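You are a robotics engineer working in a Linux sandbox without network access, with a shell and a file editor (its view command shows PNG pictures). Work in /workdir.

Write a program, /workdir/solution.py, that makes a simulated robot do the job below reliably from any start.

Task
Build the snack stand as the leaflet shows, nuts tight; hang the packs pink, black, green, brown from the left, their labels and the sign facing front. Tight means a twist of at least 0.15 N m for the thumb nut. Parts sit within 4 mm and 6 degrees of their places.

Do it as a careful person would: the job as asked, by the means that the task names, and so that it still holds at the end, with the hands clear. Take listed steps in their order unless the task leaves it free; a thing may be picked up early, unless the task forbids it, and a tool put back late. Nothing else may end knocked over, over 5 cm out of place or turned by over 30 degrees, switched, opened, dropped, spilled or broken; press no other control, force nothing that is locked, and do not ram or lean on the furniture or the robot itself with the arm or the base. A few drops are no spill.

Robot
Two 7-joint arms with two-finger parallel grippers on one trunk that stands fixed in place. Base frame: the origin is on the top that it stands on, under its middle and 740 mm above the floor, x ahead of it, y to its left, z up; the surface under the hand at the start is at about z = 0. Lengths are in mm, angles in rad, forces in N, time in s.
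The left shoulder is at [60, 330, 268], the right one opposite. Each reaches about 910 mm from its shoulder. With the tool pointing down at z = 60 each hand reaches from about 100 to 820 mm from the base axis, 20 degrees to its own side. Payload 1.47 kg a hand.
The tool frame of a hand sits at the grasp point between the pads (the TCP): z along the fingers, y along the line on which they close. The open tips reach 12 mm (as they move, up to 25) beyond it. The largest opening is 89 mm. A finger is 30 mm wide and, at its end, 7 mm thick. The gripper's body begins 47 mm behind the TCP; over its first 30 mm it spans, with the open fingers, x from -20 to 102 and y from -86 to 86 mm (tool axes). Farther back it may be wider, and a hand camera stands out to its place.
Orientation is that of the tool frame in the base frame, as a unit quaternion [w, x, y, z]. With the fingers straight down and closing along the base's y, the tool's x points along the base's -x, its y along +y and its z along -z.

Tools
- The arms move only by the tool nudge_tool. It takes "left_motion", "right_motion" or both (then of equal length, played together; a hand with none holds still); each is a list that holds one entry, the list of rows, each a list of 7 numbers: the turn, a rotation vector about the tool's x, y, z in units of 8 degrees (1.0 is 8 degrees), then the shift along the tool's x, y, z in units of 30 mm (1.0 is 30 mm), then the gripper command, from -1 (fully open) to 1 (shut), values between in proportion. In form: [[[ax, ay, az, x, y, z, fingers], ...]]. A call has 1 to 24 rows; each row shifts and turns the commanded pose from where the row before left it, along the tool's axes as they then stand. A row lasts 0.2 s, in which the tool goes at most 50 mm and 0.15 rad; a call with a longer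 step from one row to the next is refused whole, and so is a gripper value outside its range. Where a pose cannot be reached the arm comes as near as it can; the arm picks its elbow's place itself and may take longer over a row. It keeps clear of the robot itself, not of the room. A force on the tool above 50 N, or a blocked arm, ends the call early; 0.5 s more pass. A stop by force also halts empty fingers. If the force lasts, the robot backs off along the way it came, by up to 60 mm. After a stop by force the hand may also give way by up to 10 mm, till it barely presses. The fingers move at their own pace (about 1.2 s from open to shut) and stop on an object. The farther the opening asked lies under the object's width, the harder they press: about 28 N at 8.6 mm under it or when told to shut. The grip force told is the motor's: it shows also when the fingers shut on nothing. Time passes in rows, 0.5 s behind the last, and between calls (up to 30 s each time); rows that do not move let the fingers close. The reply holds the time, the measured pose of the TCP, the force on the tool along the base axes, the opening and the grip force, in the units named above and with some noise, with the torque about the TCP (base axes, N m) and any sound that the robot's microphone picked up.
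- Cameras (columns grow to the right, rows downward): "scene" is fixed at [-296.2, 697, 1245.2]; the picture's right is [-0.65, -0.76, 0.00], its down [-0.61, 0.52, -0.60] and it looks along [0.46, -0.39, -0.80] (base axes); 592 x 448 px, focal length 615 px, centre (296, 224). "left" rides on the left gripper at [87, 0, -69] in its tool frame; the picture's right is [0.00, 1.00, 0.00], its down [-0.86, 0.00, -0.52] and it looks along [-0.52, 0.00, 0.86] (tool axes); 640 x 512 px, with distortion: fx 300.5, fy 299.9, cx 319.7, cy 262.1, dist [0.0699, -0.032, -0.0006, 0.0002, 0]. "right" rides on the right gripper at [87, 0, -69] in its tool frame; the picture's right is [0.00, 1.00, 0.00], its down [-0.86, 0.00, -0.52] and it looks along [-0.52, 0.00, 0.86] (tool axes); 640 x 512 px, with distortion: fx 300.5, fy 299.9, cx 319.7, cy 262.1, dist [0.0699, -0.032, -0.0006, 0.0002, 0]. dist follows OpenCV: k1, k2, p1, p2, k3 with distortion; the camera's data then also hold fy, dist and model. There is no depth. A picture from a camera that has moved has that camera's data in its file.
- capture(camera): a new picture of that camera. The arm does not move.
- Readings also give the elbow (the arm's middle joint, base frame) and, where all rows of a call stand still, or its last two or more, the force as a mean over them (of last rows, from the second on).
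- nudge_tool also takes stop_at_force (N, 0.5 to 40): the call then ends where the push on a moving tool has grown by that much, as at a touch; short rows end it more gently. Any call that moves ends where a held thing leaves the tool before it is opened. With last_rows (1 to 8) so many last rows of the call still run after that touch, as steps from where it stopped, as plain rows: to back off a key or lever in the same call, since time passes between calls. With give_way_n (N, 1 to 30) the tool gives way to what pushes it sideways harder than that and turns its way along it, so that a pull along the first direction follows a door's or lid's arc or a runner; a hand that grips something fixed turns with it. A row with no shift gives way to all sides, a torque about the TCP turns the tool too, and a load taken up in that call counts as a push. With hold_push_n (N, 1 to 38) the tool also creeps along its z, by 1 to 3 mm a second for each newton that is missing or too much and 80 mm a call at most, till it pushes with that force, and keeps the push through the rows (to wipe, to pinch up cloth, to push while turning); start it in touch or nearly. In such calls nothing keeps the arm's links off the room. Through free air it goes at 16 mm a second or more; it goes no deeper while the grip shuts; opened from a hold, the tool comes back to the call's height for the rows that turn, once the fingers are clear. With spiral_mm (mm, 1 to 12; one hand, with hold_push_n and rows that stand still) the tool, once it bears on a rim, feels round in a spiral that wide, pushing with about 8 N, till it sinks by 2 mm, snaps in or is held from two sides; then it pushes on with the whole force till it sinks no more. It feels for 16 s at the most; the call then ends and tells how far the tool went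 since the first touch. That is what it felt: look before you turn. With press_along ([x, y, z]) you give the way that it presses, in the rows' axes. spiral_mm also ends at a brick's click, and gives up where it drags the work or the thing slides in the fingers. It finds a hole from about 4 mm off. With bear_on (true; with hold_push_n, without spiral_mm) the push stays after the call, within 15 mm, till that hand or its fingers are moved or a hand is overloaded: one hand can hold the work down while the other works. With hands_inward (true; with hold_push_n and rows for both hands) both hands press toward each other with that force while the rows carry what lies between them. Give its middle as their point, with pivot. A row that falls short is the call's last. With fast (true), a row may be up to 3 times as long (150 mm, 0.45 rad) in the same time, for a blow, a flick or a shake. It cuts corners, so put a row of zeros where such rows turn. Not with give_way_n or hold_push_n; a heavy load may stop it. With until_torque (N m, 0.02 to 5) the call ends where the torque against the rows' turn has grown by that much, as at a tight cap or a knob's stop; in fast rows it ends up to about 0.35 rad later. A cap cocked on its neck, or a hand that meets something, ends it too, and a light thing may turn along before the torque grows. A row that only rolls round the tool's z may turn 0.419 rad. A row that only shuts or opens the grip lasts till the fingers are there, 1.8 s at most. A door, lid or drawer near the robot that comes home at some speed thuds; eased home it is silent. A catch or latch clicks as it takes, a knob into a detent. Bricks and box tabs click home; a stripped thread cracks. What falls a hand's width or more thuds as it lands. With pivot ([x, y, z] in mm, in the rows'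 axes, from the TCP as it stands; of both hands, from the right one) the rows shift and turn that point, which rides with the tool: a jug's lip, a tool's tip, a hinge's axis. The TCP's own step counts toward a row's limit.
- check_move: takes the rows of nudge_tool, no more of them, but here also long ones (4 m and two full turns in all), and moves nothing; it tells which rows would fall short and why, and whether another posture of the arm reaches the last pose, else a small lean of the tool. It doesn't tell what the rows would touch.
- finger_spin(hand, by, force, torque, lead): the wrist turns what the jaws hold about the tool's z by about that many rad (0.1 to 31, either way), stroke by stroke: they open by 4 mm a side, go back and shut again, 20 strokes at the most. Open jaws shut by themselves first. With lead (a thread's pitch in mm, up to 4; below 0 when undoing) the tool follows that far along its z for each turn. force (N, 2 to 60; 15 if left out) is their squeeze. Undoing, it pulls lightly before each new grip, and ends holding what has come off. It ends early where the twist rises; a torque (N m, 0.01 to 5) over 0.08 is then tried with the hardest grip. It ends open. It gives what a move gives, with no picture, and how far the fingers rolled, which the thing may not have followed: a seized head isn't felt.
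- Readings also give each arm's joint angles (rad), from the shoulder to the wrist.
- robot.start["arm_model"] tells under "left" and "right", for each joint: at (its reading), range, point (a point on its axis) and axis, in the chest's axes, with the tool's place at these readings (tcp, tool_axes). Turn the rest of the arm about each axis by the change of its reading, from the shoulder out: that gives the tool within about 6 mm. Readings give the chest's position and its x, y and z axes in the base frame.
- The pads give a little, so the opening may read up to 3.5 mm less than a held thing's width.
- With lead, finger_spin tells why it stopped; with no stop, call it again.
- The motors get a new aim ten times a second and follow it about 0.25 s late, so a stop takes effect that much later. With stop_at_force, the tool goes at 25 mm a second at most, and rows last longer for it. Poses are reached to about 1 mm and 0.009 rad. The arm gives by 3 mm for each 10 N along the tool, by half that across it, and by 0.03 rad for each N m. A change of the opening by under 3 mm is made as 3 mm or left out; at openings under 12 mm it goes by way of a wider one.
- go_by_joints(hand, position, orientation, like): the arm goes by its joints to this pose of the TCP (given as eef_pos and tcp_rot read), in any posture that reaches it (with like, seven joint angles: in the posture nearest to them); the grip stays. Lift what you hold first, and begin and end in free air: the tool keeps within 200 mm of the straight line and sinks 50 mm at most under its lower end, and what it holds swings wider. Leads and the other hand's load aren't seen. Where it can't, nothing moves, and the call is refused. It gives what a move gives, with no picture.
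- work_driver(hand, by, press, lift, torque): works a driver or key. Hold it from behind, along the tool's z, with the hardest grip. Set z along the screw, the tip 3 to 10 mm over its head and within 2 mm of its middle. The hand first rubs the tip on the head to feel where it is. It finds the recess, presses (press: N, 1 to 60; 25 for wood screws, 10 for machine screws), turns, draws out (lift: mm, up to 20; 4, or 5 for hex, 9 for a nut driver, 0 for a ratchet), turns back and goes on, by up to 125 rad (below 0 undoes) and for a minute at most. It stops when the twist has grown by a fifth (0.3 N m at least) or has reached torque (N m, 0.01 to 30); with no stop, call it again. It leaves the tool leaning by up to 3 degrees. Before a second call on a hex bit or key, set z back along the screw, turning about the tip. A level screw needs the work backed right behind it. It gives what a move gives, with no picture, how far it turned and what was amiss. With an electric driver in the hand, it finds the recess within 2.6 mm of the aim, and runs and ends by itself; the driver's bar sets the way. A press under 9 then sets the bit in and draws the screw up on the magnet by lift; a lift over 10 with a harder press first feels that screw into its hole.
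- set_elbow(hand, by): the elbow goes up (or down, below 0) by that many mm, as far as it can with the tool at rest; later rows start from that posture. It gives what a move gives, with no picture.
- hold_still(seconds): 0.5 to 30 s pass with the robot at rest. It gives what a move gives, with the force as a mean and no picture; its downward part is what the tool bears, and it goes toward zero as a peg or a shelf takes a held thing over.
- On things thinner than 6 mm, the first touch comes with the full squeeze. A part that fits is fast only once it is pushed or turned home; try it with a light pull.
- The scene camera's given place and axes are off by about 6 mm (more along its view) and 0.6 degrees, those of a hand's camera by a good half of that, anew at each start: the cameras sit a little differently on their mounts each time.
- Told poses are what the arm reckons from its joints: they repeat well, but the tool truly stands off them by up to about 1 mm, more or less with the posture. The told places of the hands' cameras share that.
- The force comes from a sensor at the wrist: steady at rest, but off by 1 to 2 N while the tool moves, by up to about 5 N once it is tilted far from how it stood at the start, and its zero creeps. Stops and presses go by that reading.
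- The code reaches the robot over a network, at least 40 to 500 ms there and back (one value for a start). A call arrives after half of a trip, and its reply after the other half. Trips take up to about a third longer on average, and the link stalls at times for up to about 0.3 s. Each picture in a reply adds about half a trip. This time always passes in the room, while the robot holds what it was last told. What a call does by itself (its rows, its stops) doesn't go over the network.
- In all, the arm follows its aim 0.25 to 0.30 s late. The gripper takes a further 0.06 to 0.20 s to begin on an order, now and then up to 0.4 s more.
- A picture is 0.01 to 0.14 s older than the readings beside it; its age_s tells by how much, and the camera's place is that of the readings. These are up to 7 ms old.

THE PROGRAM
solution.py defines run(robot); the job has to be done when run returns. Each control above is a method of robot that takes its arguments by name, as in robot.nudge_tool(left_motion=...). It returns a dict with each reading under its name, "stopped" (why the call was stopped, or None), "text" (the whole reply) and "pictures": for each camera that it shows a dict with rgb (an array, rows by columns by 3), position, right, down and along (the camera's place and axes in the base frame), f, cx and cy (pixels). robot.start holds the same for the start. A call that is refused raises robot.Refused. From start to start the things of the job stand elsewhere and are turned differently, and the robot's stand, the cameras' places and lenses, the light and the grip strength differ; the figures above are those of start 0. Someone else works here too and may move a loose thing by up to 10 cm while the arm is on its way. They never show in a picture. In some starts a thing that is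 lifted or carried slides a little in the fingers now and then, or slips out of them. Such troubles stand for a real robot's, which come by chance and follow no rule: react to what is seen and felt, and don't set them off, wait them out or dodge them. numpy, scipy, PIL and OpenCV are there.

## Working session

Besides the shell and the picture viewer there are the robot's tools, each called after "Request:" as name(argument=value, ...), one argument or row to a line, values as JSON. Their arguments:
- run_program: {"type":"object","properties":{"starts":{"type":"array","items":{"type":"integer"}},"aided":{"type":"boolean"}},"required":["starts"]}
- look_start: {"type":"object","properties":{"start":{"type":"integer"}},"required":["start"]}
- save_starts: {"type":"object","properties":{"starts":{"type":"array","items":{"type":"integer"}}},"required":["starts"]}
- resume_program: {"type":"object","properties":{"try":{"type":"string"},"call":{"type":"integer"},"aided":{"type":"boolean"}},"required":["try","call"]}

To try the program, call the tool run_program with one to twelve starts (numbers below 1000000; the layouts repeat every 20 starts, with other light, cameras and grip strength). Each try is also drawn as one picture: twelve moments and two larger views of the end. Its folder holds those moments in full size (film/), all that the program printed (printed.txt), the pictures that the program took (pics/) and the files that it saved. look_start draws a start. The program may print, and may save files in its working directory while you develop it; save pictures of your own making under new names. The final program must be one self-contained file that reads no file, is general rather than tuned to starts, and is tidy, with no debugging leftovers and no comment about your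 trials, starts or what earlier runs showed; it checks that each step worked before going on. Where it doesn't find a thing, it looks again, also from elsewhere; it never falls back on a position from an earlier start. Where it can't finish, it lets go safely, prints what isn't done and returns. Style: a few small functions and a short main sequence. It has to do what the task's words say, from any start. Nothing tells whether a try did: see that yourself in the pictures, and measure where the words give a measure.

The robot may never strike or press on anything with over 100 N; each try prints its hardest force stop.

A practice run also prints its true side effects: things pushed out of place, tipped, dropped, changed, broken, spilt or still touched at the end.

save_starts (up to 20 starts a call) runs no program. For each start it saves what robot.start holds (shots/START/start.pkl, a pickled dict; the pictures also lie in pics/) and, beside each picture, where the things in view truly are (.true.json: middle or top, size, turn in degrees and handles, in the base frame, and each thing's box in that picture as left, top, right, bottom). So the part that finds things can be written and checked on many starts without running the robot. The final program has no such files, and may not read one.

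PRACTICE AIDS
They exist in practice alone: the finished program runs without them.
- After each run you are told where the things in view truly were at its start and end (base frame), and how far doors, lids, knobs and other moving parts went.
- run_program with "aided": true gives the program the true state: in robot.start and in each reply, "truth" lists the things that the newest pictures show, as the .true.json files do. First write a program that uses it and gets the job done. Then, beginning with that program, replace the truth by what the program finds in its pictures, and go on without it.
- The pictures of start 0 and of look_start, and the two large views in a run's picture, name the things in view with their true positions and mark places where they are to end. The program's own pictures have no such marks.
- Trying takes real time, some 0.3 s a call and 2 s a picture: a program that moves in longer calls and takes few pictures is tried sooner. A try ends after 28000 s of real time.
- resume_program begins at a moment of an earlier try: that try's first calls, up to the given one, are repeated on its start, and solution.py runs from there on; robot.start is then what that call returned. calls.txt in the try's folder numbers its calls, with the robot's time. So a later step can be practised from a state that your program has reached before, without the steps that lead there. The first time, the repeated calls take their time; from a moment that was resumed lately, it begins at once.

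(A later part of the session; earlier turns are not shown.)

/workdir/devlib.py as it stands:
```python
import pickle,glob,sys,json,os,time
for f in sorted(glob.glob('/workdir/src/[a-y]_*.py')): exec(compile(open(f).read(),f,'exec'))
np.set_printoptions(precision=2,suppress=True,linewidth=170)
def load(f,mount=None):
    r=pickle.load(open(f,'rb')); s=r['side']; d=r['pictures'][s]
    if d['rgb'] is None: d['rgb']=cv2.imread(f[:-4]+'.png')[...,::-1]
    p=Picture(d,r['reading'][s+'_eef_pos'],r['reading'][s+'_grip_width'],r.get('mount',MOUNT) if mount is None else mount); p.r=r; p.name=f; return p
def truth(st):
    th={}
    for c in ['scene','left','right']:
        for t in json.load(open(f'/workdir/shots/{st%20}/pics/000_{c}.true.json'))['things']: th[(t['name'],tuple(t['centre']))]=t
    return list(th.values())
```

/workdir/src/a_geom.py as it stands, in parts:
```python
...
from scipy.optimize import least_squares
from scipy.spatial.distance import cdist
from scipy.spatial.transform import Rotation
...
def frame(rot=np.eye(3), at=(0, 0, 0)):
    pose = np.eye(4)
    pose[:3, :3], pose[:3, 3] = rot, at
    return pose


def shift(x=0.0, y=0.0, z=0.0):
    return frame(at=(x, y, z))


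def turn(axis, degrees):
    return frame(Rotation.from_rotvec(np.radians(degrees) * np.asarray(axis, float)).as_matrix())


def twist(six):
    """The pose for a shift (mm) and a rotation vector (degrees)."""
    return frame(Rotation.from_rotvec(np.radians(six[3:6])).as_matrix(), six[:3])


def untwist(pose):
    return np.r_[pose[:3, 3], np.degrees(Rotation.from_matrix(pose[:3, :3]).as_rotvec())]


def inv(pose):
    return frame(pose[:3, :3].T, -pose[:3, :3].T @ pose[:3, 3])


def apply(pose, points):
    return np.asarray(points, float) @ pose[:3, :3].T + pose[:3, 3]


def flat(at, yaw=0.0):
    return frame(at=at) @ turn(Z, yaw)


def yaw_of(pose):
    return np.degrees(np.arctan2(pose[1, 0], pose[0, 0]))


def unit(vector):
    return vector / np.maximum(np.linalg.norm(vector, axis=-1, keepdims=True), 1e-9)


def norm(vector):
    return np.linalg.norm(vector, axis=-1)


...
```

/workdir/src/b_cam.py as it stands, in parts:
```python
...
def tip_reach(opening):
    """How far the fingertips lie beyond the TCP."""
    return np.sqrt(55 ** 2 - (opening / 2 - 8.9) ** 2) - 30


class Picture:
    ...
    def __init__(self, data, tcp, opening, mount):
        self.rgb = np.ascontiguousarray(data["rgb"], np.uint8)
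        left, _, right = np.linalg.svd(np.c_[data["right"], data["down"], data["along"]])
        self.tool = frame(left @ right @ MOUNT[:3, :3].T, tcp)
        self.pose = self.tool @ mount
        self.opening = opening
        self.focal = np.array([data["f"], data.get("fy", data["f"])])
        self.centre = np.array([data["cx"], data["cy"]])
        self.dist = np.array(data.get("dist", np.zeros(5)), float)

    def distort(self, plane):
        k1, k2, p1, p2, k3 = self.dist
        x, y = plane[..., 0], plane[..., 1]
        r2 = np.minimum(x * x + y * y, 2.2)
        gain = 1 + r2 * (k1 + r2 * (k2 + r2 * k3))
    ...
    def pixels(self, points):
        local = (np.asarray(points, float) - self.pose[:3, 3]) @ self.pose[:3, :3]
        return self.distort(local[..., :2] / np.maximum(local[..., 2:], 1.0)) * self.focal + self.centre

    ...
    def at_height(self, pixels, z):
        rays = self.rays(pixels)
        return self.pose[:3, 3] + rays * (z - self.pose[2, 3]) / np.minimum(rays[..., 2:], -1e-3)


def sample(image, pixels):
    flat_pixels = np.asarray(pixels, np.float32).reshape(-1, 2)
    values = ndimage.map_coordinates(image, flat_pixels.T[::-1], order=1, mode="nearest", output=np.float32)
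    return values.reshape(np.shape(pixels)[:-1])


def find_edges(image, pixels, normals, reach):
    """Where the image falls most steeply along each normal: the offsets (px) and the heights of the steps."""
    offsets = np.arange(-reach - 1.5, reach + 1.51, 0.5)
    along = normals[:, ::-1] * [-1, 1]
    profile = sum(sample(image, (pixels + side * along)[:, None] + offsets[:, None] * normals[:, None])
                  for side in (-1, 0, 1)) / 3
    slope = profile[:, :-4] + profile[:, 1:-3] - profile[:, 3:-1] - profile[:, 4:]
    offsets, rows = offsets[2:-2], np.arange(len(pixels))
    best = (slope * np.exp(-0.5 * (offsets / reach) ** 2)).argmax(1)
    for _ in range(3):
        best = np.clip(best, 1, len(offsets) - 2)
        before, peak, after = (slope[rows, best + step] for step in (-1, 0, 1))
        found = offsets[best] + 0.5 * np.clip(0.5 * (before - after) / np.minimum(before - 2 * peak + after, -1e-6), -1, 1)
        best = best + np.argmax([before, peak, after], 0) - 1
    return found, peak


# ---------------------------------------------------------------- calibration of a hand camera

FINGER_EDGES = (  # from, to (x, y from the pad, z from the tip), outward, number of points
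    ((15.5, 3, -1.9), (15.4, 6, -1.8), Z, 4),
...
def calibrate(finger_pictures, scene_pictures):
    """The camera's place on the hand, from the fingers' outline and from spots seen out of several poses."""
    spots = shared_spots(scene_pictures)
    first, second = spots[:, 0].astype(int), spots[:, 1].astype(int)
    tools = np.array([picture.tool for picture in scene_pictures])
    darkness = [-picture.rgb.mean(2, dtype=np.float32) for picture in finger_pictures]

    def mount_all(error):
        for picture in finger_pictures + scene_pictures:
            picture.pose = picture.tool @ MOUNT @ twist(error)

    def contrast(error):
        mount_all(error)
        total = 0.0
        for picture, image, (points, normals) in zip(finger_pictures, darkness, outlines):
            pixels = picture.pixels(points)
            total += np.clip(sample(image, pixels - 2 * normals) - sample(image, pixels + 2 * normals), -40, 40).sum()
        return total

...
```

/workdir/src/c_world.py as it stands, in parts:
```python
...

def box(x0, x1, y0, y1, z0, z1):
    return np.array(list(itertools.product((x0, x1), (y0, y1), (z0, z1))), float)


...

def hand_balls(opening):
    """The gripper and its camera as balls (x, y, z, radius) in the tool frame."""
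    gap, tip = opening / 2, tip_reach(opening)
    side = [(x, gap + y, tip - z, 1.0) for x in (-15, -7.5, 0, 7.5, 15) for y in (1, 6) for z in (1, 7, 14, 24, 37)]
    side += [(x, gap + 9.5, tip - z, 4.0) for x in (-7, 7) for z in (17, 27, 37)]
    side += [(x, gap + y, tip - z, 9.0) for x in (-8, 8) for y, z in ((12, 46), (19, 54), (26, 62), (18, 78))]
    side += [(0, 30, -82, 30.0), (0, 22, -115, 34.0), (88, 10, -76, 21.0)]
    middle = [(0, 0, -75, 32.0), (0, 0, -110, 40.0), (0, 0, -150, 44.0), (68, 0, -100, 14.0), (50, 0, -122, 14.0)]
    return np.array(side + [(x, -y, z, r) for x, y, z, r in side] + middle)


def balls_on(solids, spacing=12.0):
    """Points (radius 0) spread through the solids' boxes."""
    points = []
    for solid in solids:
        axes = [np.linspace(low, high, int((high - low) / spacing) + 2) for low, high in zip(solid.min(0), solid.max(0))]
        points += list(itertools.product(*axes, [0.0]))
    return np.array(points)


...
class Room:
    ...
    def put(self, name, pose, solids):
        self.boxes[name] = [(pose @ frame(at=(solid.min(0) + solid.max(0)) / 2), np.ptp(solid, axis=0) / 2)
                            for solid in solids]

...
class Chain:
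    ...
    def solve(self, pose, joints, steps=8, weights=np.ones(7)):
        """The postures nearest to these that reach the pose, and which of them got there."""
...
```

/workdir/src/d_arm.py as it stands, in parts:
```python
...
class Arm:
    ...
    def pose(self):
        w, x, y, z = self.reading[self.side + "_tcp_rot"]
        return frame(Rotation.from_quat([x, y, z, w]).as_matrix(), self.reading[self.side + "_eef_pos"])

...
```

```bash
cd /workdir; grep -h -E "few|REFUSED|^\[" runs/012*/log.txt | cut -c1-150 | head -40
```

```text
[ 0.66 -4.54  5.23  0.03 -0.15  0.34]
[ 0.25 -1.51  4.87 -0.24 -0.1   0.3 ]
   REFUSED go_by_joints [176. 378. 157.] [-0.07 -1.19  0.12  3.03 -0.13  1.52 -0.8 ] it found no way there; nothing moved
   REFUSED go_by_joints [176. 378. 157.] [-0.07 -1.19  0.12  3.03 -0.13  1.52 -0.8 ] it found no way there; nothing moved
   REFUSED go_by_joints [176. 378. 157.] [-0.07 -1.19  0.12  3.03 -0.13  1.52 -0.8 ] it found no way there; nothing moved
   REFUSED go_by_joints [176. 378. 157.] [-0.08 -1.19  0.12  3.03 -0.13  1.52 -0.81] it found no way there; nothing moved
   REFUSED go_by_joints [176. 378. 157.] [ 0.16 -1.18 -0.11  3.02 -0.3   1.57 -0.61] it found no way there; nothing moved
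   REFUSED go_by_joints [174. 380. 157.] [-0.02 -1.15 -0.03  3.01 -0.21  1.54 -0.59] it found no way there; nothing moved
   REFUSED go_by_joints [176. 378. 157.] [ 0.41 -1.23 -0.33  3.   -0.45  1.66 -0.41] it found no way there; nothing moved
   REFUSED go_by_joints [173. 379. 160.] [ 0.1  -1.17 -0.14  3.   -0.28  1.58 -0.49] it found no way there; nothing moved
   REFUSED go_by_joints [173. 379. 160.] [ 0.1  -1.17 -0.14  3.   -0.28  1.58 -0.49] it found no way there; nothing moved
   REFUSED go_by_joints [176. 378. 157.] [-0.32 -1.25  0.36  3.03  0.06  1.51 -1.03] it found no way there; nothing moved
   REFUSED go_by_joints [175. 377. 161.] [-0.18 -1.2   0.16  3.02 -0.07  1.53 -0.77] it found no way there; nothing moved
   REFUSED go_by_joints [174. 378. 160.] [-0.11 -1.17  0.06  3.01 -0.13  1.54 -0.65] it found no way there; nothing moved
few views nut1 [-135]
[-1.95 -1.27 -0.47 -0.09  0.28  0.29]
[ 0.78  2.36 -3.97  0.06  0.04 -0.11]
[-5.33  1.1   3.3  -0.02  0.27 -0.08]
[ 0.09 -1.59  0.11 -0.13 -0.28  0.01]
few views hook0 [0]
[ 1.51  0.45 -7.21 -0.17  0.14  0.39]
[ 3.01 -2.86 -4.23 -0.2  -0.03 -0.03]
[ 1.03  0.11  1.61 -0.23  0.1  -0.25]
[-3.4  -0.88  7.83 -0.31  0.08  0.19]
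[-2.5  -1.97 -3.72 -0.27 -0.2  -0.24]
[ 1.52  2.2   0.91 -0.1   0.14 -0.17]
few views hook2 [0]
[ 4.62  1.19 -5.31 -0.12  0.14  0.05]
[ 1.02  0.44  1.58  0.24 -0.1   0.01]
   REFUSED go_by_joints [ 218. -412.  303.] [-0.97 -1.47  0.01  2.79  0.35  1.57  2.22] it found no way there; nothing moved
   REFUSED go_by_joints [ 218. -412.  303.] [-0.97 -1.47  0.01  2.79  0.35  1.57  2.22] it found no way there; nothing moved
   REFUSED go_by_joints [ 218. -412.  303.] [-0.97 -1.47  0.01  2.79  0.35  1.57  2.22] it found no way there; nothing moved
   REFUSED go_by_joints [ 218. -412.  303.] [-0.97 -1.47  0.01  2.79  0.35  1.57  2.22] it found no way there; nothing moved
   REFUSED go_by_joints [ 218. -412.  303.] [-0.97 -1.47  0.01  2.79  0.35  1.57  2.22] it found no way there; nothing moved
[ 0.96 -0.52 -3.39 -0.38 -0.5  -0.07]
[ 3.36 -1.54 -8.19 -0.12 -0.26 -0.14]
few views hook3 []
```

```bash
cd /workdir
cat >> devlib.py <<'EOF'
SET=sorted(glob.glob('/workdir/runs/012_start*'))
def rtruth(run,name): return sorted([t for t in json.load(open(run+'/truth.json')) if name in t['name']],key=lambda t:t['centre'][1])
def surveypics(run,s):
    m=load(run+('/posts_0.pkl' if s=='l' else '/endr_0.pkl')).r['mount']
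    return [load(f'{run}/{s}{k}.pkl',m) for k in range(3)]
def crop(p,at,half,sc,dots=(),img=None):
    c=p.pixels(np.array(at,float)); h=np.broadcast_to(half,2); M=np.array([[-sc,0,sc*(c[0]+h[0])],[0,-sc,sc*(c[1]+h[1])]])
    im=cv2.warpAffine(p.rgb if img is None else img,M,(int(2*h[0]*sc),int(2*h[1]*sc)),flags=cv2.INTER_CUBIC)
    for pts,col in dots:
        if len(pts):
            for u,v in p.pixels(pts)@M[:,:2].T+M[:,2]: cv2.circle(im,(int(u*4),int(v*4)),4,col,-1,cv2.LINE_AA,2)
    return im
def sheet(ims,cols,out='/workdir/tmp/a.png'):
    h=max(i.shape[0] for i in ims); w=max(i.shape[1] for i in ims); W=np.zeros((h*((len(ims)+cols-1)//cols),w*cols,3),np.uint8)
    for k,i in enumerate(ims): W[k//cols*h:k//cols*h+i.shape[0],k%cols*w:k%cols*w+i.shape[1]]=i if i.ndim==3 else i[...,None]
    cv2.imwrite(out,W[...,::-1])
EOF
cat > /tmp/t.py <<'EOF'
exec(open('/workdir/devlib.py').read())
ims=[]
for run in SET:
    for k,t in enumerate(rtruth(run,'hook')):
        if t['tilt']>5 and os.path.exists(f'{run}/hook{k}_1.pkl'):
            print(run[-3:],k,t['centre'],t['yaw'],t['tilt'],t['foot_top_z'])
            for v in (0,1): ims.append(crop(load(f'{run}/hook{k}_{v}.pkl'),t['centre'],52,2.8))
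sheet(ims,6)
EOF
python3 /tmp/t.py
```

```text
100 0 [340.0, 254.0, 30.0] -175.0 90 [0.0, 60.0]
101 3 [366.0, 368.0, 30.0] 12.0 90 [0.0, 60.0]
103 3 [202.0, 369.0, 9.0] 160.0 90 [0.0, 17.0]
104 0 [355.0, 175.0, 9.0] 11.0 90 [0.0, 17.0]
104 3 [394.0, 334.0, 24.0] -38.0 19 [0.0, 48.0]
114 3 [312.0, 367.0, 9.0] -165.0 90 [0.0, 17.0]
117 0 [407.0, 215.0, 23.0] 178.0 17 [0.0, 47.0]
```

View /workdir/tmp/a.png

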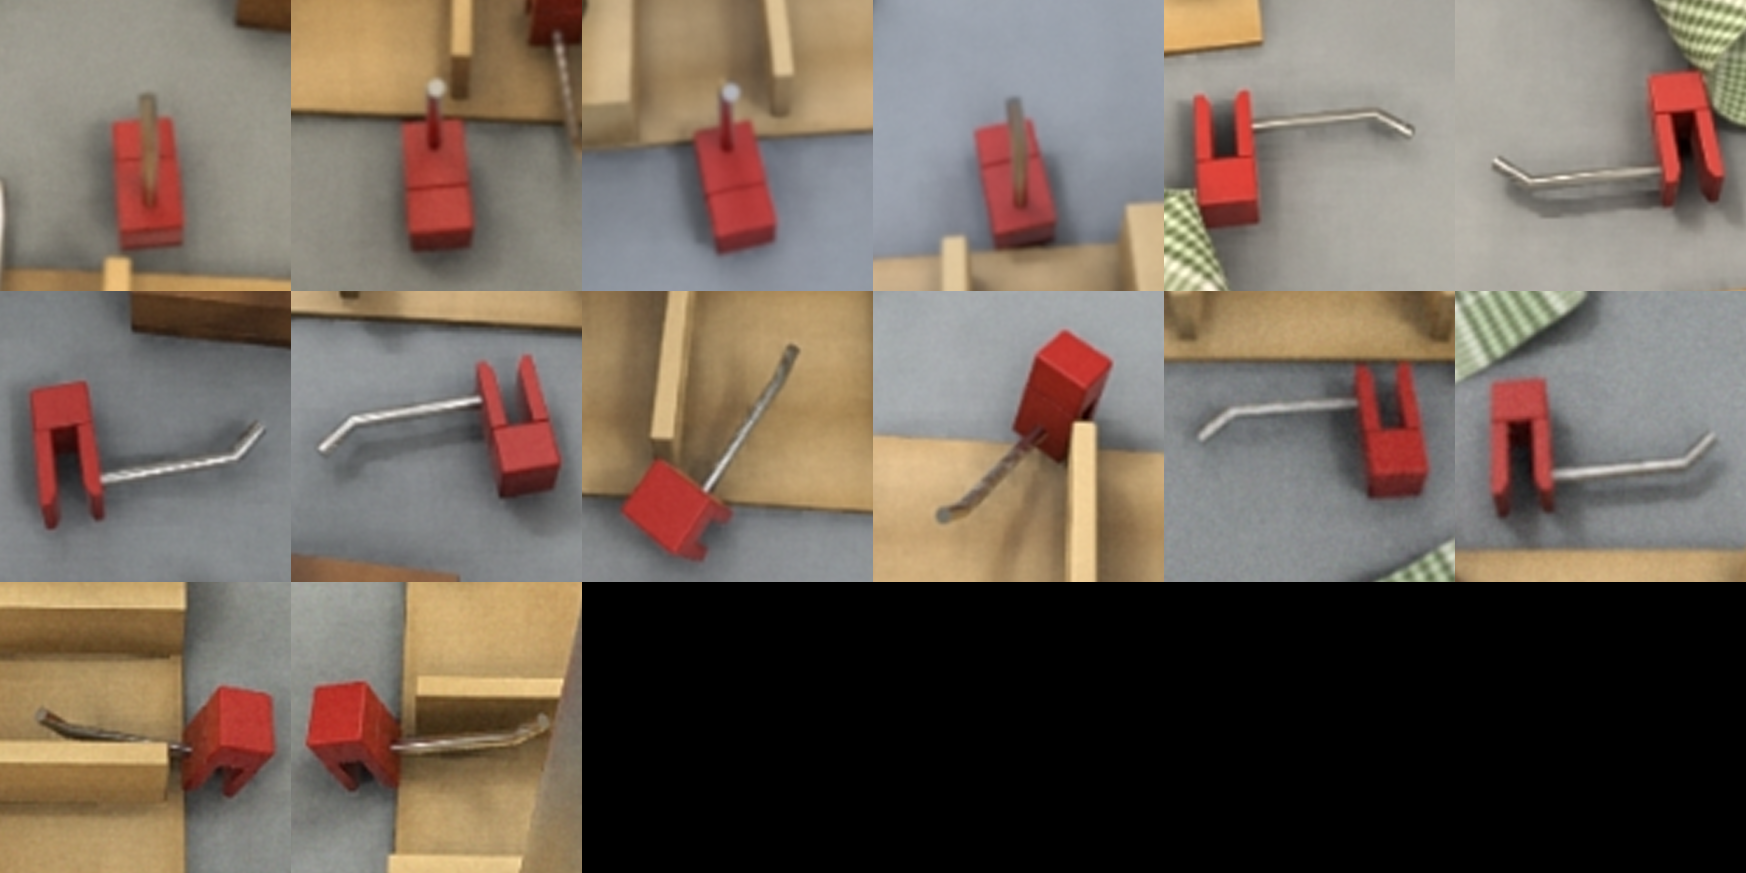

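```bash
cd /workdir; cat > /tmp/t.py <<'EOF'
exec(open('/workdir/devlib.py').read())
ims=[]
for run in SET[:6:2]:
    t=rtruth(run,'post')[0]
    for v in ('posts_0','posts_1'): ims.append(crop(load(f'{run}/{v}.pkl'),np.array(t['centre'])+(0,0,75),52,2.8))
for run in SET[:6]:
    t=rtruth(run,'post')[0]
    ims.append(crop(load(f'{run}/l0.pkl',surveypics(run,'l')[0].r['mount']),np.array(t['centre'])+(0,30,30),73,2))
for run,k in ((SET[0],1),(SET[5],0),(SET[7],1)):
    t=rtruth(run,'nut')[k]; print(t)
    for v in (0,1):
        if os.path.exists(f'{run}/nut{k}_{v}.pkl'): ims.append(crop(load(f'{run}/nut{k}_{v}.pkl'),t['centre'],29,5))
        else: ims.append(ims[-1])
sheet(ims,6)
ims=[]
for run in (SET[0],SET[3]):
    c=np.mean([t['centre'] for t in rtruth(run,'pack')],0)+(0,0,40)
    for v in 'abc': ims.append(crop(load(f'{run}/packs{v}_0.pkl'),c,(170,130),1.7))
sheet(ims,3,'/workdir/tmp/b.png')
EOF
python3 /tmp/t.py
```

```text
{'name': 'thumb nut', 'centre': [157.0, 397.0, 6.0], 'size': [26.0, 26.0, 12.0], 'yaw': 179.0, 'tilt': 0, 'foot_top_z': [0.0, 12.0]}
{'name': 'thumb nut', 'centre': [226.0, 254.0, 8.0], 'size': [26.0, 26.0, 12.0], 'yaw': 44.0, 'tilt': 11, 'foot_top_z': [-1.0, 18.0]}
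{'name': 'thumb nut', 'centre': [209.0, 293.0, 8.0], 'size': [26.0, 26.0, 12.0], 'yaw': 19.0, 'tilt': 11, 'foot_top_z': [-1.0, 18.0]}
```

View /workdir/tmp/a.png

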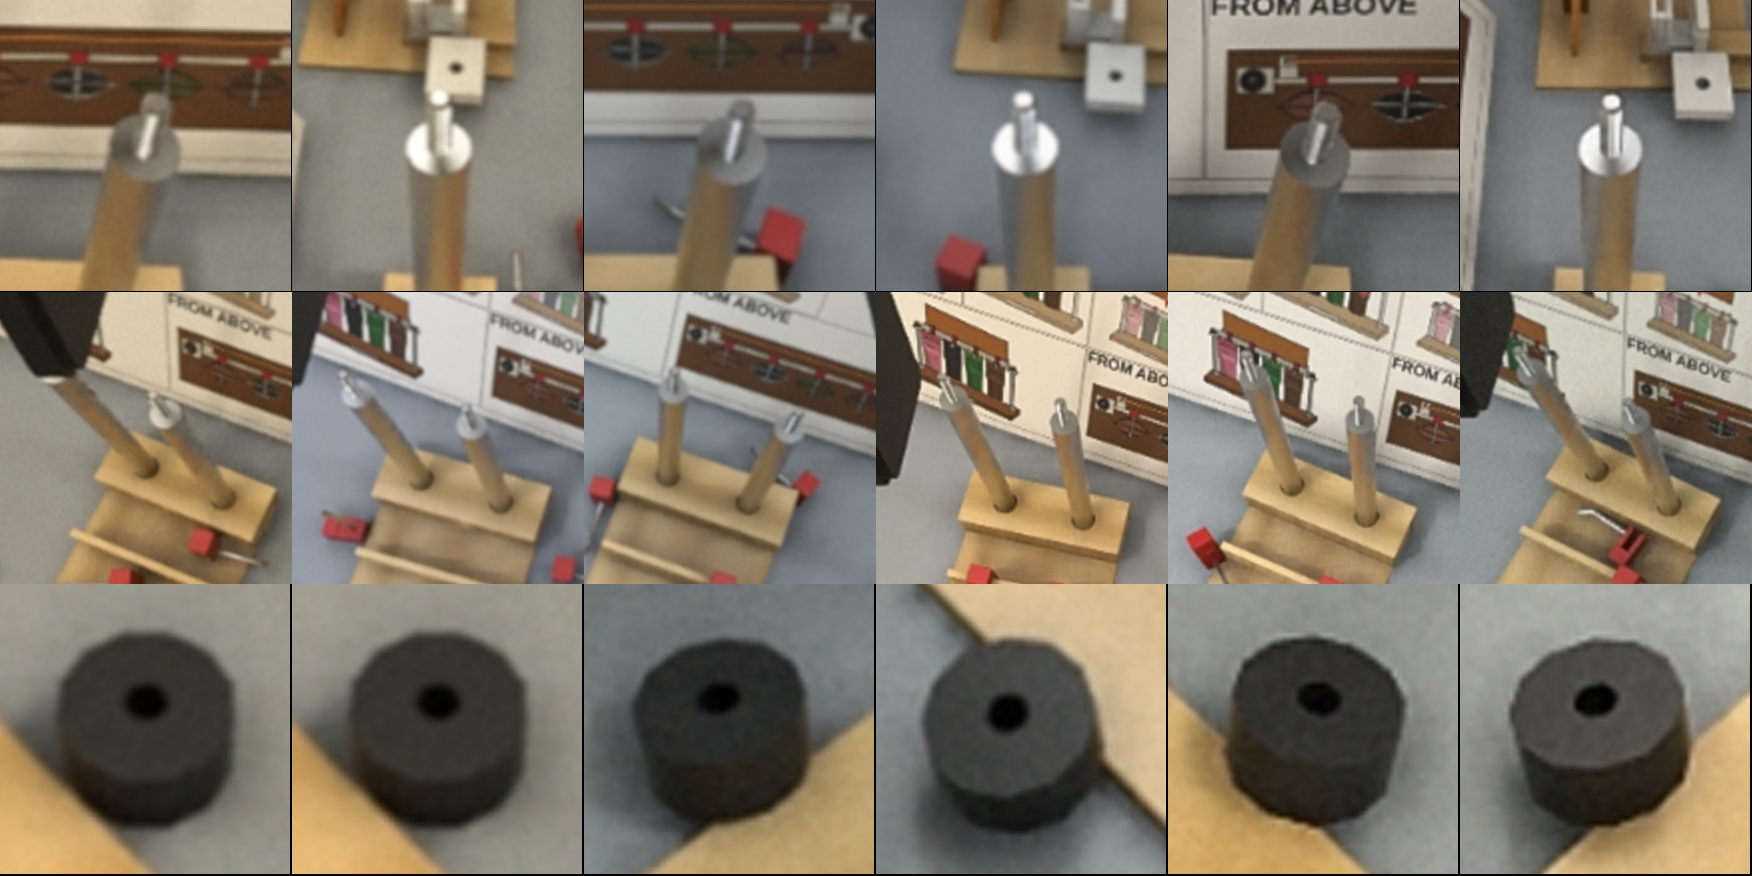

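View /workdir/tmp/b.png

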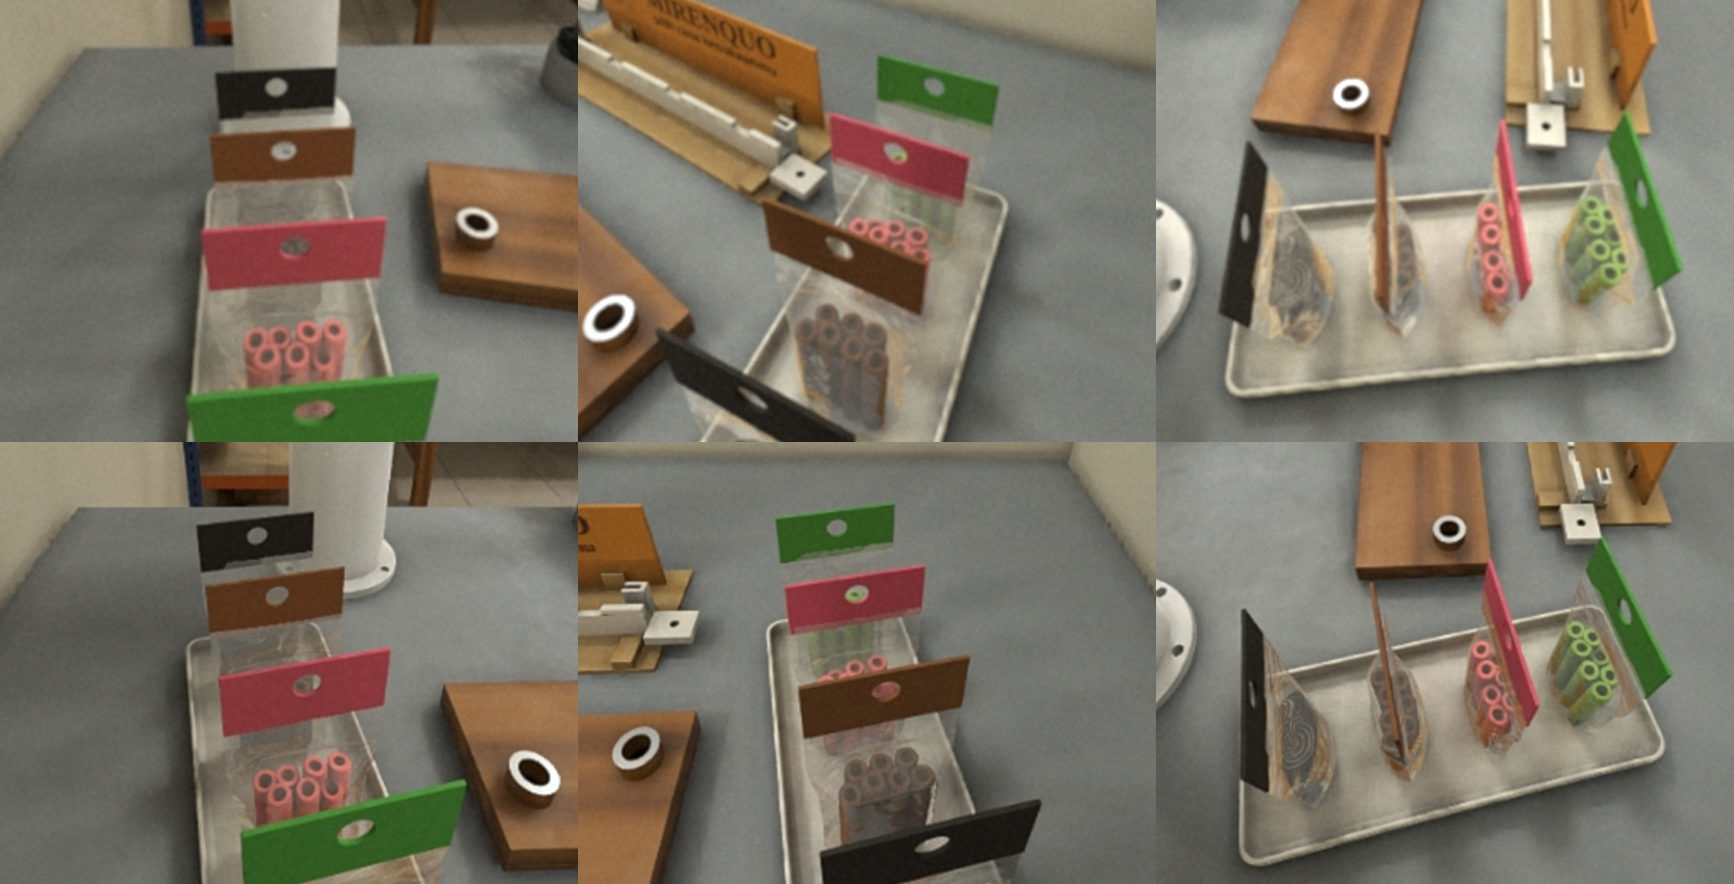

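```bash
cd /workdir; cat > /tmp/t.py <<'EOF'
exec(open('/workdir/devlib.py').read())
import collections
S=collections.defaultdict(list)
def bal(p):
    a=p.rgb.reshape(-1,3)[::7].astype(np.float32); m=a[(np.ptp(a,axis=1)<0.3*a.max(1))&(a.max(1)>70)&(a.max(1)<215)]
    return np.median(m,0)
for run in SET:
    pics=surveypics(run,'l')+surveypics(run,'r')+[load(f) for f in glob.glob(run+'/*_?.pkl')]
    T=lambda n,k=0:(lambda t:flat((*t['centre'][:2],0),t['yaw']+90))(rtruth(run,n)[k])
    pts={'base':apply(T('stand base'),[(x,y,20) for x in(-30,-10) for y in(-150,0,150)]),'sign':apply(T('sign'),[(0,y,80) for y in(-140,140)]),
     'table':[(170,0,0),(170,-150,0),(160,100,0)],'block':apply(T('post'),[(0,32,36),(-100-20,32,4),(-200,32,4)]),
     'plate':apply(T('notched'),[(0,-199,20),(0,199,20)]),'nut':[np.array(t['centre'])+(0,8,5) for t in rtruth(run,'nut')]}
    for n in('pink','green','choc','spiral'): pts[n]=apply(T(n),[(0,-22,135),(0,22,135)])
    for p in pics:
        g=bal(p); S['grey'].append(g/100)
        for n,P in pts.items():
            P=np.array(P,float); px=p.pixels(P); ok=(px[:,0]>20)&(px[:,0]<620)&(px[:,1]>20)&(px[:,1]<300)
            if n in('pink','green','choc','spiral','sign'): ok&=abs(unit(P-p.pose[:3,3])[:,0])>.3
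            for u,v in px[ok].round().astype(int): S[n].append(p.rgb[v,u]/g)
for n,v in S.items():
    v=np.array(v); f=np.c_[v.mean(1),v[:,0]/v[:,1],v[:,2]/v[:,1]]
    print(f'{n:7s}',len(v),'rgb',np.median(v,0),'luma',np.percentile(f[:,0],[10,50,90]),'r/g',np.percentile(f[:,1],[10,50,90]),'b/g',np.percentile(f[:,2],[10,50,90]))
EOF
python3 /tmp/t.py
```

```text
grey    195 rgb [1.37 1.37 1.31] luma [1.19 1.34 1.52] r/g [0.95 0.99 1.04] b/g [0.89 0.95 1.02]
base    321 rgb [1.08 0.74 0.46] luma [0.54 0.77 0.9 ] r/g [1.35 1.45 1.52] b/g [0.58 0.65 0.75]
sign    50 rgb [1.13 0.68 0.27] luma [0.6  0.69 0.82] r/g [1.55 1.64 1.68] b/g [0.34 0.4  0.48]
table   184 rgb [0.91 0.87 0.89] luma [0.68 0.88 1.1 ] r/g [0.96 0.99 1.34] b/g [0.78 1.02 1.06]
block   333 rgb [1.36 1.13 0.81] luma [0.9  1.1  1.31] r/g [1.17 1.21 1.25] b/g [0.66 0.73 0.78]
plate   144 rgb [1.65 1.61 1.57] luma [1.42 1.61 1.8 ] r/g [1.   1.03 1.05] b/g [0.95 0.97 1.01]
nut     232 rgb [0.45 0.45 0.46] luma [0.31 0.45 0.65] r/g [0.99 1.02 1.05] b/g [0.98 1.02 1.06]
spiral  56 rgb [0.23 0.2  0.19] luma [0.18 0.21 0.25] r/g [1.03 1.12 1.18] b/g [0.86 0.91 0.99]
pink    32 rgb [0.94 0.39 0.46] luma [0.55 0.59 0.66] r/g [2.33 2.44 2.52] b/g [1.18 1.26 1.34]
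green   50 rgb [0.36 0.69 0.28] luma [0.39 0.45 0.49] r/g [0.51 0.52 0.56] b/g [0.38 0.41 0.43]
choc    32 rgb [0.59 0.36 0.22] luma [0.34 0.39 0.42] r/g [1.49 1.56 1.69] b/g [0.56 0.61 0.65]
```

```bash
cd /workdir; python3 - <<'EOF'
s=open('src/a_geom.py').read()
s=s.replace("from scipy.spatial.distance import cdist","from scipy.spatial import ConvexHull\nfrom scipy.spatial.distance import cdist")
open('src/a_geom.py','w').write(s)
s=open('src/b_cam.py').read()
s=s.replace('''        self.dist = np.array(data.get("dist", np.zeros(5)), float)
''','''        self.dist = np.array(data.get("dist", np.zeros(5)), float)
        some = self.rgb.reshape(-1, 3)[::7].astype(np.float32)
        grey = some[(np.ptp(some, axis=1) < 0.3 * some.max(1)) & (np.abs(some.max(1) - 142) < 73)]
        self.even = self.rgb / (np.median(grey, 0) if len(grey) > 500 else np.float32(135))
        self.screens = [(self.tool, solid) for solid in finger_solids(opening)]
''')
old=s[s.index('def sample('):s.index('# ---------------------------------------------------------------- calibration')]
new='''def sample(image, pixels):
    """The image's values (last axis: its channels) between its pixels."""
    spots = np.asarray(pixels, np.float32).reshape(len(pixels), -1, 2)
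    values = cv2.remap(image, spots, None, cv2.INTER_LINEAR, borderMode=cv2.BORDER_REPLICATE)
    return values.reshape(*np.shape(pixels)[:-1], -1)


def find_edges(image, pixels, normals, reach, tint=None):
    """Where the tint (or any colour) changes most steeply along each normal: the offsets (px) and the steps' heights."""
    offsets = np.arange(-reach - 1.5, reach + 1.51, 0.5)
    along = normals[:, ::-1] * [-1, 1]
    profile = sum(sample(image, (pixels + side * along)[:, None] + offsets[:, None] * normals[:, None])
                  for side in (-1, 0, 1)) / 3
    slope = (profile[:, :-4] + profile[:, 1:-3] - profile[:, 3:-1] - profile[:, 4:]) / 1.3
    slope = 2.5 * norm(slope) if tint is None else slope @ np.asarray(tint, float)
    offsets, rows = offsets[2:-2], np.arange(len(pixels))
    best = (np.tanh(slope) * np.exp(-0.5 * (offsets / reach) ** 2)).argmax(1)
    for _ in range(3):
        best = np.clip(best, 1, len(offsets) - 2)
        before, peak, after = (slope[rows, best + step] for step in (-1, 0, 1))
        found = offsets[best] + 0.5 * np.clip(0.5 * (before - after) / np.minimum(before - 2 * peak + after, -1e-6), -1, 1)
        best = best + np.argmax([before, peak, after], 0) - 1
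    return found, peak


'''
s=s.replace(old,new)
s=s.replace('''    darkness = [-picture.rgb.mean(2, dtype=np.float32) for picture in finger_pictures]
''','')
s=s.replace('''        for picture, image, (points, normals) in zip(finger_pictures, darkness, outlines):
            pixels = picture.pixels(points)
            total += np.clip(sample(image, pixels - 2 * normals) - sample(image, pixels + 2 * normals), -40, 40).sum()
''','''        for picture, (points, normals) in zip(finger_pictures, outlines):
            outer, inner = (sample(picture.even, picture.pixels(points) + side * normals).mean(1) for side in (2, -2))
            total += np.clip(outer - inner, -0.3, 0.3).sum()
''')
s=s.replace('''        for picture, image, (points, normals) in zip(finger_pictures, darkness, outlines):
            offsets, step = find_edges(image, picture.pixels(points), normals, reach)
            targets.append((picture.pixels(points) + offsets[:, None] * normals, np.clip(step / 40, 0, 1)))
''','''        for picture, (points, normals) in zip(finger_pictures, outlines):
            offsets, step = find_edges(picture.even, picture.pixels(points), normals, reach, (-1.5, -1.5, -1.5))
            targets.append((picture.pixels(points) + offsets[:, None] * normals, np.clip(step, 0, 1)))
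''')
open('src/b_cam.py','w').write(s)

s=open('src/c_world.py').read()
old=s[s.index('def box('):s.index('def hand_balls')]
new='''class Solid:
    """A convex body: its corners, the planes of its faces and its edges."""

    def __init__(self, corners):
        self.corners = np.array(corners, float)
        hull = ConvexHull(self.corners)
        planes, face = np.unique(hull.equations.round(4), axis=0, return_inverse=True)
        pairs = [(i, j) for i, others in enumerate(hull.neighbors) for j in others if face[i] < face[j]]
        self.normals, self.offsets = planes[:, :3], planes[:, 3]
        self.edges = self.corners[[np.intersect1d(*hull.simplices[[i, j]]) for i, j in pairs]]
        self.edge_faces = face[np.array(pairs)]

    def entry(self, eye, points):
        """How far along the way from the eye to each point the ray enters the body (1: at the point; inf: never)."""
        height, rate = self.normals @ eye + self.offsets, (points - eye) @ self.normals.T
        crossing = -height / np.where(np.abs(rate) < 1e-9, 1e-9, rate)
        enter, leave = np.where(rate < 0, crossing, 0).max(1), np.where(rate >= 0, crossing, np.inf).min(1)
        return np.where(enter < leave, enter, np.inf)

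    def outline(self, eye, spacing):
        """Points about so far apart on the body's outline as the eye sees it, and the outward direction at each."""
        front = (self.normals @ eye + self.offsets > 0)[self.edge_faces]
        edges = self.edges[front[:, 0] != front[:, 1]]
        way = edges[:, 1] - edges[:, 0]
        ends = np.r_[0, np.cumsum(norm(np.cross(way, unit(edges.mean(1) - eye))))]
        count = max(10, int(ends[-1] / spacing))
        index, part = np.divmod(np.interp((np.arange(count) + 0.5) * ends[-1] / count, ends, np.arange(len(ends))), 1)
        index = index.astype(int)
        points = edges[index, 0] + way[index] * part[:, None]
        outward = unit(np.cross(way[index], points - eye))
        return points, outward * np.sign(((points - self.corners.mean(0)) * outward).sum(1, keepdims=True))


def box(x0, x1, y0, y1, z0, z1):
    return Solid(list(itertools.product((x0, x1), (y0, y1), (z0, z1))))


def rod(start, end, radius, sides=20):
    axis = unit(np.subtract(end, start))
    across = unit(np.cross(axis, X if abs(axis[0]) < 0.7 else Y))
    angles = np.linspace(0, 2 * np.pi, sides, endpoint=False)[:, None]
    ring = radius * (np.cos(angles) * across + np.sin(angles) * np.cross(axis, across))
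    return Solid(np.vstack([ring + start, ring + end]))


def disc(x, y, z, radius):
    return rod((x, y, z - 0.1), (x, y, z), radius)


def joined(*solids):
    return Solid(np.vstack([solid.corners for solid in solids]))


def mirrored(*solids, flip=(1, -1, 1)):
    return [*solids] + [Solid(solid.corners * flip) for solid in solids]


def finger_solids(opening):
    """The fingers, their links and the gripper's body, in the tool frame."""
    gap, tip = opening / 2, tip_reach(opening)
    root = box(-15, 15, gap + 3, gap + 20, tip - 52, tip - 39)
    return [box(-38, 38, -60, 60, -150, -66)] + mirrored(
        box(-16, 16, gap, gap + 7, tip - 39, tip), box(-11, 11, gap + 7, gap + 13.5, tip - 50, tip - 13),
        joined(root, box(-15, 15, gap + 12, gap + 34, tip - 69, tip - 55)), joined(root, box(-15, 15, 12, 44, -90, -70)))


'''
s=s.replace(old,new)
s=s.replace("zip(solid.min(0), solid.max(0))","zip(solid.corners.min(0), solid.corners.max(0))")
s=s.replace('''        self.boxes[name] = [(pose @ frame(at=(solid.min(0) + solid.max(0)) / 2), np.ptp(solid, axis=0) / 2)
                            for solid in solids]''','''        halves = [np.ptp(solid.corners, axis=0) / 2 for solid in solids]
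        self.boxes[name] = [(pose @ frame(at=solid.corners.min(0) + half), half) for solid, half in zip(solids, halves)]''')
open('src/c_world.py','w').write(s)
EOF
cat > src/e_fit.py <<'EOF'


# ---------------------------------------------------------------- finding things in pictures

PAINTS = {  # the tint that falls at its outline; its ranges of red / green, blue / green and brightness (the table: 1)
    "red": ((2, -4, 2), (2.3, 30), (0.5, 2.2), (0.15, 1.2)),
    "pink": ((2.5, -5, 2.5), (1.9, 3.3), (1.05, 1.6), (0.35, 1.1)),
    "green": ((-2, 4, -3), (0.2, 0.7), (0.1, 0.6), (0.25, 1.0)),
    "brown": ((0, -1.5, -2.5), (1.35, 1.85), (0.45, 0.75), (0.25, 0.56)),
    "black": ((-1.5, -1.5, -1.5), (0.85, 1.3), (0.72, 1.2), (0.0, 0.33)),
    "dark": ((-1.5, -1.5, -1.5), (0.85, 1.25), (0.75, 1.2), (0.0, 0.6)),
    "teak": ((4, -1, -3), (1.33, 1.7), (0.52, 0.82), (0.5, 1.2)),
    "pine": ((3, 0, -3), (1.12, 1.32), (0.55, 0.85), (0.6, 1.8)),
    "orange": ((3, -1, -4), (1.45, 2.0), (0.1, 0.52), (0.45, 1.4)),
    "white": ((0, 0, 3), (0.9, 1.1), (0.88, 1.1), (1.28, 3.0)),
    "light": ((1, 1, 1),),
    "any": (None,),
}


def mask_of(picture, paint):
    """The pixels of that paint, apart from those that the fingers cover."""
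    smooth = cv2.GaussianBlur(picture.even, (0, 0), 0.8) + 0.01
    values = (smooth[..., 0] / smooth[..., 1], smooth[..., 2] / smooth[..., 1], smooth.mean(2))
    mask = np.all([(low < value) & (value < high) for value, (low, high) in zip(values, PAINTS[paint][1:])], 0).astype(np.uint8)
    for solid in finger_solids(picture.opening)[1:]:
        hull = cv2.convexHull(picture.pixels(apply(picture.tool, solid.corners)).round().astype(np.int32))
        cv2.fillConvexPoly(mask, hull, 0)
        cv2.polylines(mask, [hull], True, 0, 5)
    return mask


def blobs(pictures, paint, height, lengths):
    """Guesses at level poses, y along the length, for patches of the paint that are of such a length at that height."""
    found = []
    for picture in pictures:
        mask = cv2.morphologyEx(mask_of(picture, paint), cv2.MORPH_CLOSE, np.ones((3, 3)))
        for contour in cv2.findContours(mask, cv2.RETR_EXTERNAL, cv2.CHAIN_APPROX_NONE)[0]:
            if len(contour) > 15:
                (x, y), size, angle = cv2.minAreaRect(picture.at_height(contour[:, 0], height)[:, :2].astype(np.float32))
                if lengths[0] < max(size) < lengths[1] and 90 < x < 640 and abs(y) < 660:
                    found.append(flat((x, y, height), (angle + 90 * (size[0] > size[1]) + 90) % 180 - 90))
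    return found


def visible_outline(shape, pose, picture, spacing):
    """For each paint of the shape, the points of its outline (own frame) that show, and their normals in the picture."""
    eye = apply(inv(pose), picture.pose[:3, 3])
    spacing *= max(min(norm(solid.corners - eye).min() for solid in solids_of(shape)), 80) / picture.focal[0]
    for paint, solids in shape:
        parts = [solid.outline(eye, spacing) for solid in solids]
        points, outward = (np.vstack(column) for column in zip(*parts))
        beside = points + outward * norm(points - eye)[:, None] / picture.focal[0]
        world = apply(pose, beside)
        pixels = picture.pixels(apply(pose, points))
        shows = (unit(world - picture.pose[:3, 3]) @ picture.pose[:3, 2] > 0.58) & (np.abs(pixels - (320, 256)) < (312, 248)).all(1)
        for solid in solids_of(shape):
            shows &= solid.entry(eye, beside) > (1e6 if solid in solids else 1 - 2.5 / norm(points - eye))
        for place, solid in picture.screens:
            back = inv(place)
            shows &= solid.entry(apply(back, picture.pose[:3, 3]), apply(back, world)) > 1 - 1 / norm(points - eye)
        if shows.any():
            yield paint, points[shows], unit(picture.pixels(world[shows]) - pixels[shows])


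def solids_of(shape):
    return [solid for _, solids in shape for solid in solids]


def fit(shape, prior, pictures, slack, reaches=(6, 4, 2.5, 2), spacing=3.0):
    """The pose near the prior (slack: how far it may be off, mm and degrees) whose outline matches the pictures.

    Gives the pose and the share of the outline that is then found."""
    change, score = np.zeros(7), 0.0
    firmness = np.diag(1 / np.r_[slack, 0.3] ** 2)
    for reach in reaches:
        pose, slopes, gaps, weights = prior @ twist(change), [], [], []
        for picture in pictures:
            for paint, points, normals in visible_outline(shape, pose, picture, spacing):
                pixels = picture.pixels(apply(pose, points))
                offsets, steps = find_edges(picture.even, pixels, normals, reach, PAINTS[paint][0])
                moved = [picture.pixels(apply(prior @ twist(change + 0.05 * step), points)) for step in np.eye(7)[:6]]
                slopes.append(np.c_[((moved - pixels) * normals).sum(2).T / 0.05, np.ones(len(points))])
                gaps.append(offsets + slopes[-1][:, :6] @ change[:6])
                weights.append(np.clip((steps - 0.15) / 0.6, 0, 1))
        if sum(map(len, gaps)) < 8:
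            return prior, 0.0
        slopes, gaps, weights = np.vstack(slopes), np.concatenate(gaps), np.concatenate(weights)
        for scale in np.array([1, 0.6, 0.4, 0.3, 0.3]) * reach:
            trust = weights / (1 + ((gaps - slopes @ change) / scale) ** 2) ** 2
            change = np.linalg.solve((slopes.T * trust) @ slopes + firmness, slopes.T @ (trust * gaps))
        score = (weights * np.exp(-0.5 * (gaps - slopes @ change) ** 2)).sum() / (len(gaps) + 8)
    return prior @ twist(change), score


def best_fit(shape, guesses, pictures, slack, keep=3):
    """The best of the fits that begin at the guesses."""
    rough = sorted((fit(shape, guess, pictures, slack, (10, 6, 3), 6.0) for guess in guesses), key=lambda found: -found[1])
    return max([fit(shape, pose, pictures, slack, (4, 2.5, 2)) for pose, _ in rough[:keep]] + [(np.eye(4), 0.0)],
               key=lambda found: found[1])
EOF
cat > src/f_parts.py <<'EOF'


# ---------------------------------------------------------------- the parts (x to the back, y to the left, z up)

SOCKETS = [np.array([23.0, y, 36.0]) for y in (190, -190)]
BASE = [("teak", [box(-55, 55, -215, 215, 0, 20)]), ("dark", [disc(*socket, 8.3) for socket in SOCKETS])]
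BOARD = [("pine", [box(-250, 20, -60, 60, 0, 4), box(-18, 20, -60, 60, 4, 36), box(-68, -62, -56, 56, 4, 30),
                   box(-143, -137, -56, 56, 4, 30)])]
POST = [("any", [rod((0, 0, 0), (0, 0, 175), 8), rod((0, 0, 175), (0, 0, 193), 3)]), ("any", [disc(0, 0, 175.1, 8)])]
RAIL = [("white", [box(-2.7, 2.7, -170, 170, 0, 27)] + mirrored(box(-13.5, 13.5, 170, 206, 0, 6), box(16, 25.5, 148, 166, 0, 30))),
        ("dark", mirrored(disc(0, 190, 6.1, 3.6)))]
SIGN = [("orange", [box(-2, 2, -161, 161, 0, 90)])]
NUT = [("dark", [rod((0, 0, 0), (0, 0, 12), 13)]), ("black", [disc(0, 0, 12.1, 3.1)])]
HOOK = [("red", [box(-7.5, 7.5, -8.5, 8.5, 18.5, 31)] + mirrored(box(3.25, 7.5, -8, 8, 0, 18.5), flip=(-1, 1, 1))),
        ("any", [rod((-7.5, 0, 7), (-41.5, 0, 7), 1.6, 10), rod((-41.5, 0, 7), (-51, 0, 14), 1.6, 10)])]


def pack_shape(paint):
    return [(paint, [box(-1, 1, -38, 38, -19, 11)]), ("any", [rod((-0.1, 0, 0), (0.1, 0, 0), 6)])]
EOF
cat >> devlib.py <<'EOF'
def over(p,shape,pose,at,half,sc,spacing=2.5):
    return crop(p,apply(pose,at),half,sc,[(apply(pose,pts),(0,255,255) if k%2==0 else (0,255,0)) for k,(paint,pts,n) in enumerate(visible_outline(shape,pose,p,spacing))])
def tpose(t,z=0): return flat((*t['centre'][:2],z),t['yaw']+90)
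def show(T): return f"{T[:3,3].round(1)} yaw {yaw_of(T):.1f} z{T[:3,2].round(3)[:2]}"
EOF
cat > /tmp/t.py <<'EOF'
exec(open('/workdir/devlib.py').read())
LV=(20,20,.3,.1,.1,6)
ims=[]
for run in SET:
    L,R=surveypics(run,'l'),surveypics(run,'r'); P=L+R; t0=time.time(); out=[]
    both=lambda G:[g@turn(Z,a) for g in G for a in(0,180)]
    g=blobs(P,'teak',20,(380,470)); B,s=best_fit(BASE,both([x@shift(z=-20) for x in g]),P,LV); out.append((len(g),untwist(inv(tpose(rtruth(run,'stand base')[0]))@B)[[0,1,2,5]].round(1),round(s,2)))
    g=blobs(P,'white',30,(360,470)); Rl,s=best_fit(RAIL,both([x@shift(z=-16) for x in g]),P,LV); out.append((len(g),untwist(inv(tpose(rtruth(run,'notched')[0],14))@Rl)[[0,1,2,5]].round(1),round(s,2)))
    g=blobs(P,'orange',50,(280,440)); S,s=best_fit(SIGN,[x@shift(z=-45) for x in g],P,(20,20,.5,.1,2,6)); out.append((len(g),untwist(inv(tpose(rtruth(run,'sign')[0],5))@S)[[0,1,2,4,5]].round(1),round(s,2)))
    ps=rtruth(run,'post'); T=flat((*np.mean([t['centre'] for t in ps],0)[:2],0),ps[0]['yaw']+90)
    g=blobs(L,'pine',8,(220,340)); Bo,s=best_fit(BOARD,both([x@turn(Z,90) for x in g]) and [y@shift(115,0,-8) for y in both([x@turn(Z,90) for x in g])],L,LV); out.append((len(g),untwist(inv(T)@Bo)[[0,1,2,5]].round(1),round(s,2)))
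    print(run[-3:],*[f'{a} {b} {c} |' for a,b,c in out],round(time.time()-t0,1))
    if run==SET[3]:
        ims+=[over(load(run+'/'+n+'.pkl'),BOARD,T,(-110,0,10),(250,150),1.7) for n in('hook1_0','hook0_1')]
        ims+=[over(load(run+'/endl_0.pkl'),RAIL,Rl,(0,130,10),(106,64),4),over(load(run+'/endr_0.pkl'),RAIL,Rl,(0,-130,10),(106,64),4)]
sheet(ims,2)
EOF
python3 /tmp/t.py
```

```text
100 7 [-1.1  0.1  0.9 -0.4] 0.84 | 2 [-5.7  0.5  0.5  0.2] 0.69 | 4 [ 2.1  9.3 -1.  -2.2  0.2] 0.68 | 3 [ 6.3 -0.8  0.6  0. ] 0.66 | 1.9
101 6 [-1.6 -0.9  0.1 -0.4] 0.8 | 2 [-5.7  0.3  0.3  0.1] 0.75 | 2 [ 0.5 -0.4  0.6 -1.4  0.1] 0.69 | 5 [ 4.8 -0.1  0.3 -0.6] 0.56 | 1.7
102 5 [-0.7 -0.2  0.5  0.1] 0.73 | 3 [-4.  -0.4  0.3  0.5] 0.63 | 2 [ 0.8 -1.6 -0.6 -1.4  0.4] 0.58 | 6 [-220.1    5.1    0.2  179.8] 0.52 | 1.8
103 5 [-0.2  0.5  1.   0.5] 0.78 | 1 [-6.2 -0.2  0.6  0.4] 0.71 | 4 [ 1.9  0.   0.4 -1.4  0.1] 0.6 | 3 [-220.1   -1.2    0.2 -179.5] 0.54 | 1.5
104 6 [-0.4 -0.3  0.6  0.4] 0.91 | 1 [-6.2  0.6  0.5 -0.4] 0.83 | 4 [ 0.6  0.  -0.7 -1.5 -0.4] 0.71 | 4 [33.  -0.1  0.4 -0.2] 0.39 | 1.6
109 6 [-0.7 -0.4  0.7 -0. ] 0.87 | 2 [258.6 375.6   0.  129.6] 0.16 | 4 [ 2.1 -2.3 -0.7 -2.2 -0.2] 0.72 | 4 [ 7.9 -1.1  0.5  0. ] 0.62 | 1.7
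114 7 [-0.2 -0.2  0.4  0.3] 0.83 | 1 [-5.  -0.5  0.8  0.1] 0.8 | 3 [ 2.4  0.7  0.2 -1.5  0.2] 0.71 | 3 [ 7.5 -0.2  0.4  0.1] 0.6 | 1.6
117 5 [-1.1 -0.3  0.7  0.5] 0.94 | 2 [-5.3  0.7  0.   0.2] 0.86 | 4 [ 0.9 -0.7 -0.7 -1.8 -0.1] 0.79 | 6 [-216.9   -1.4    0.3 -179.5] 0.52 | 1.7
```

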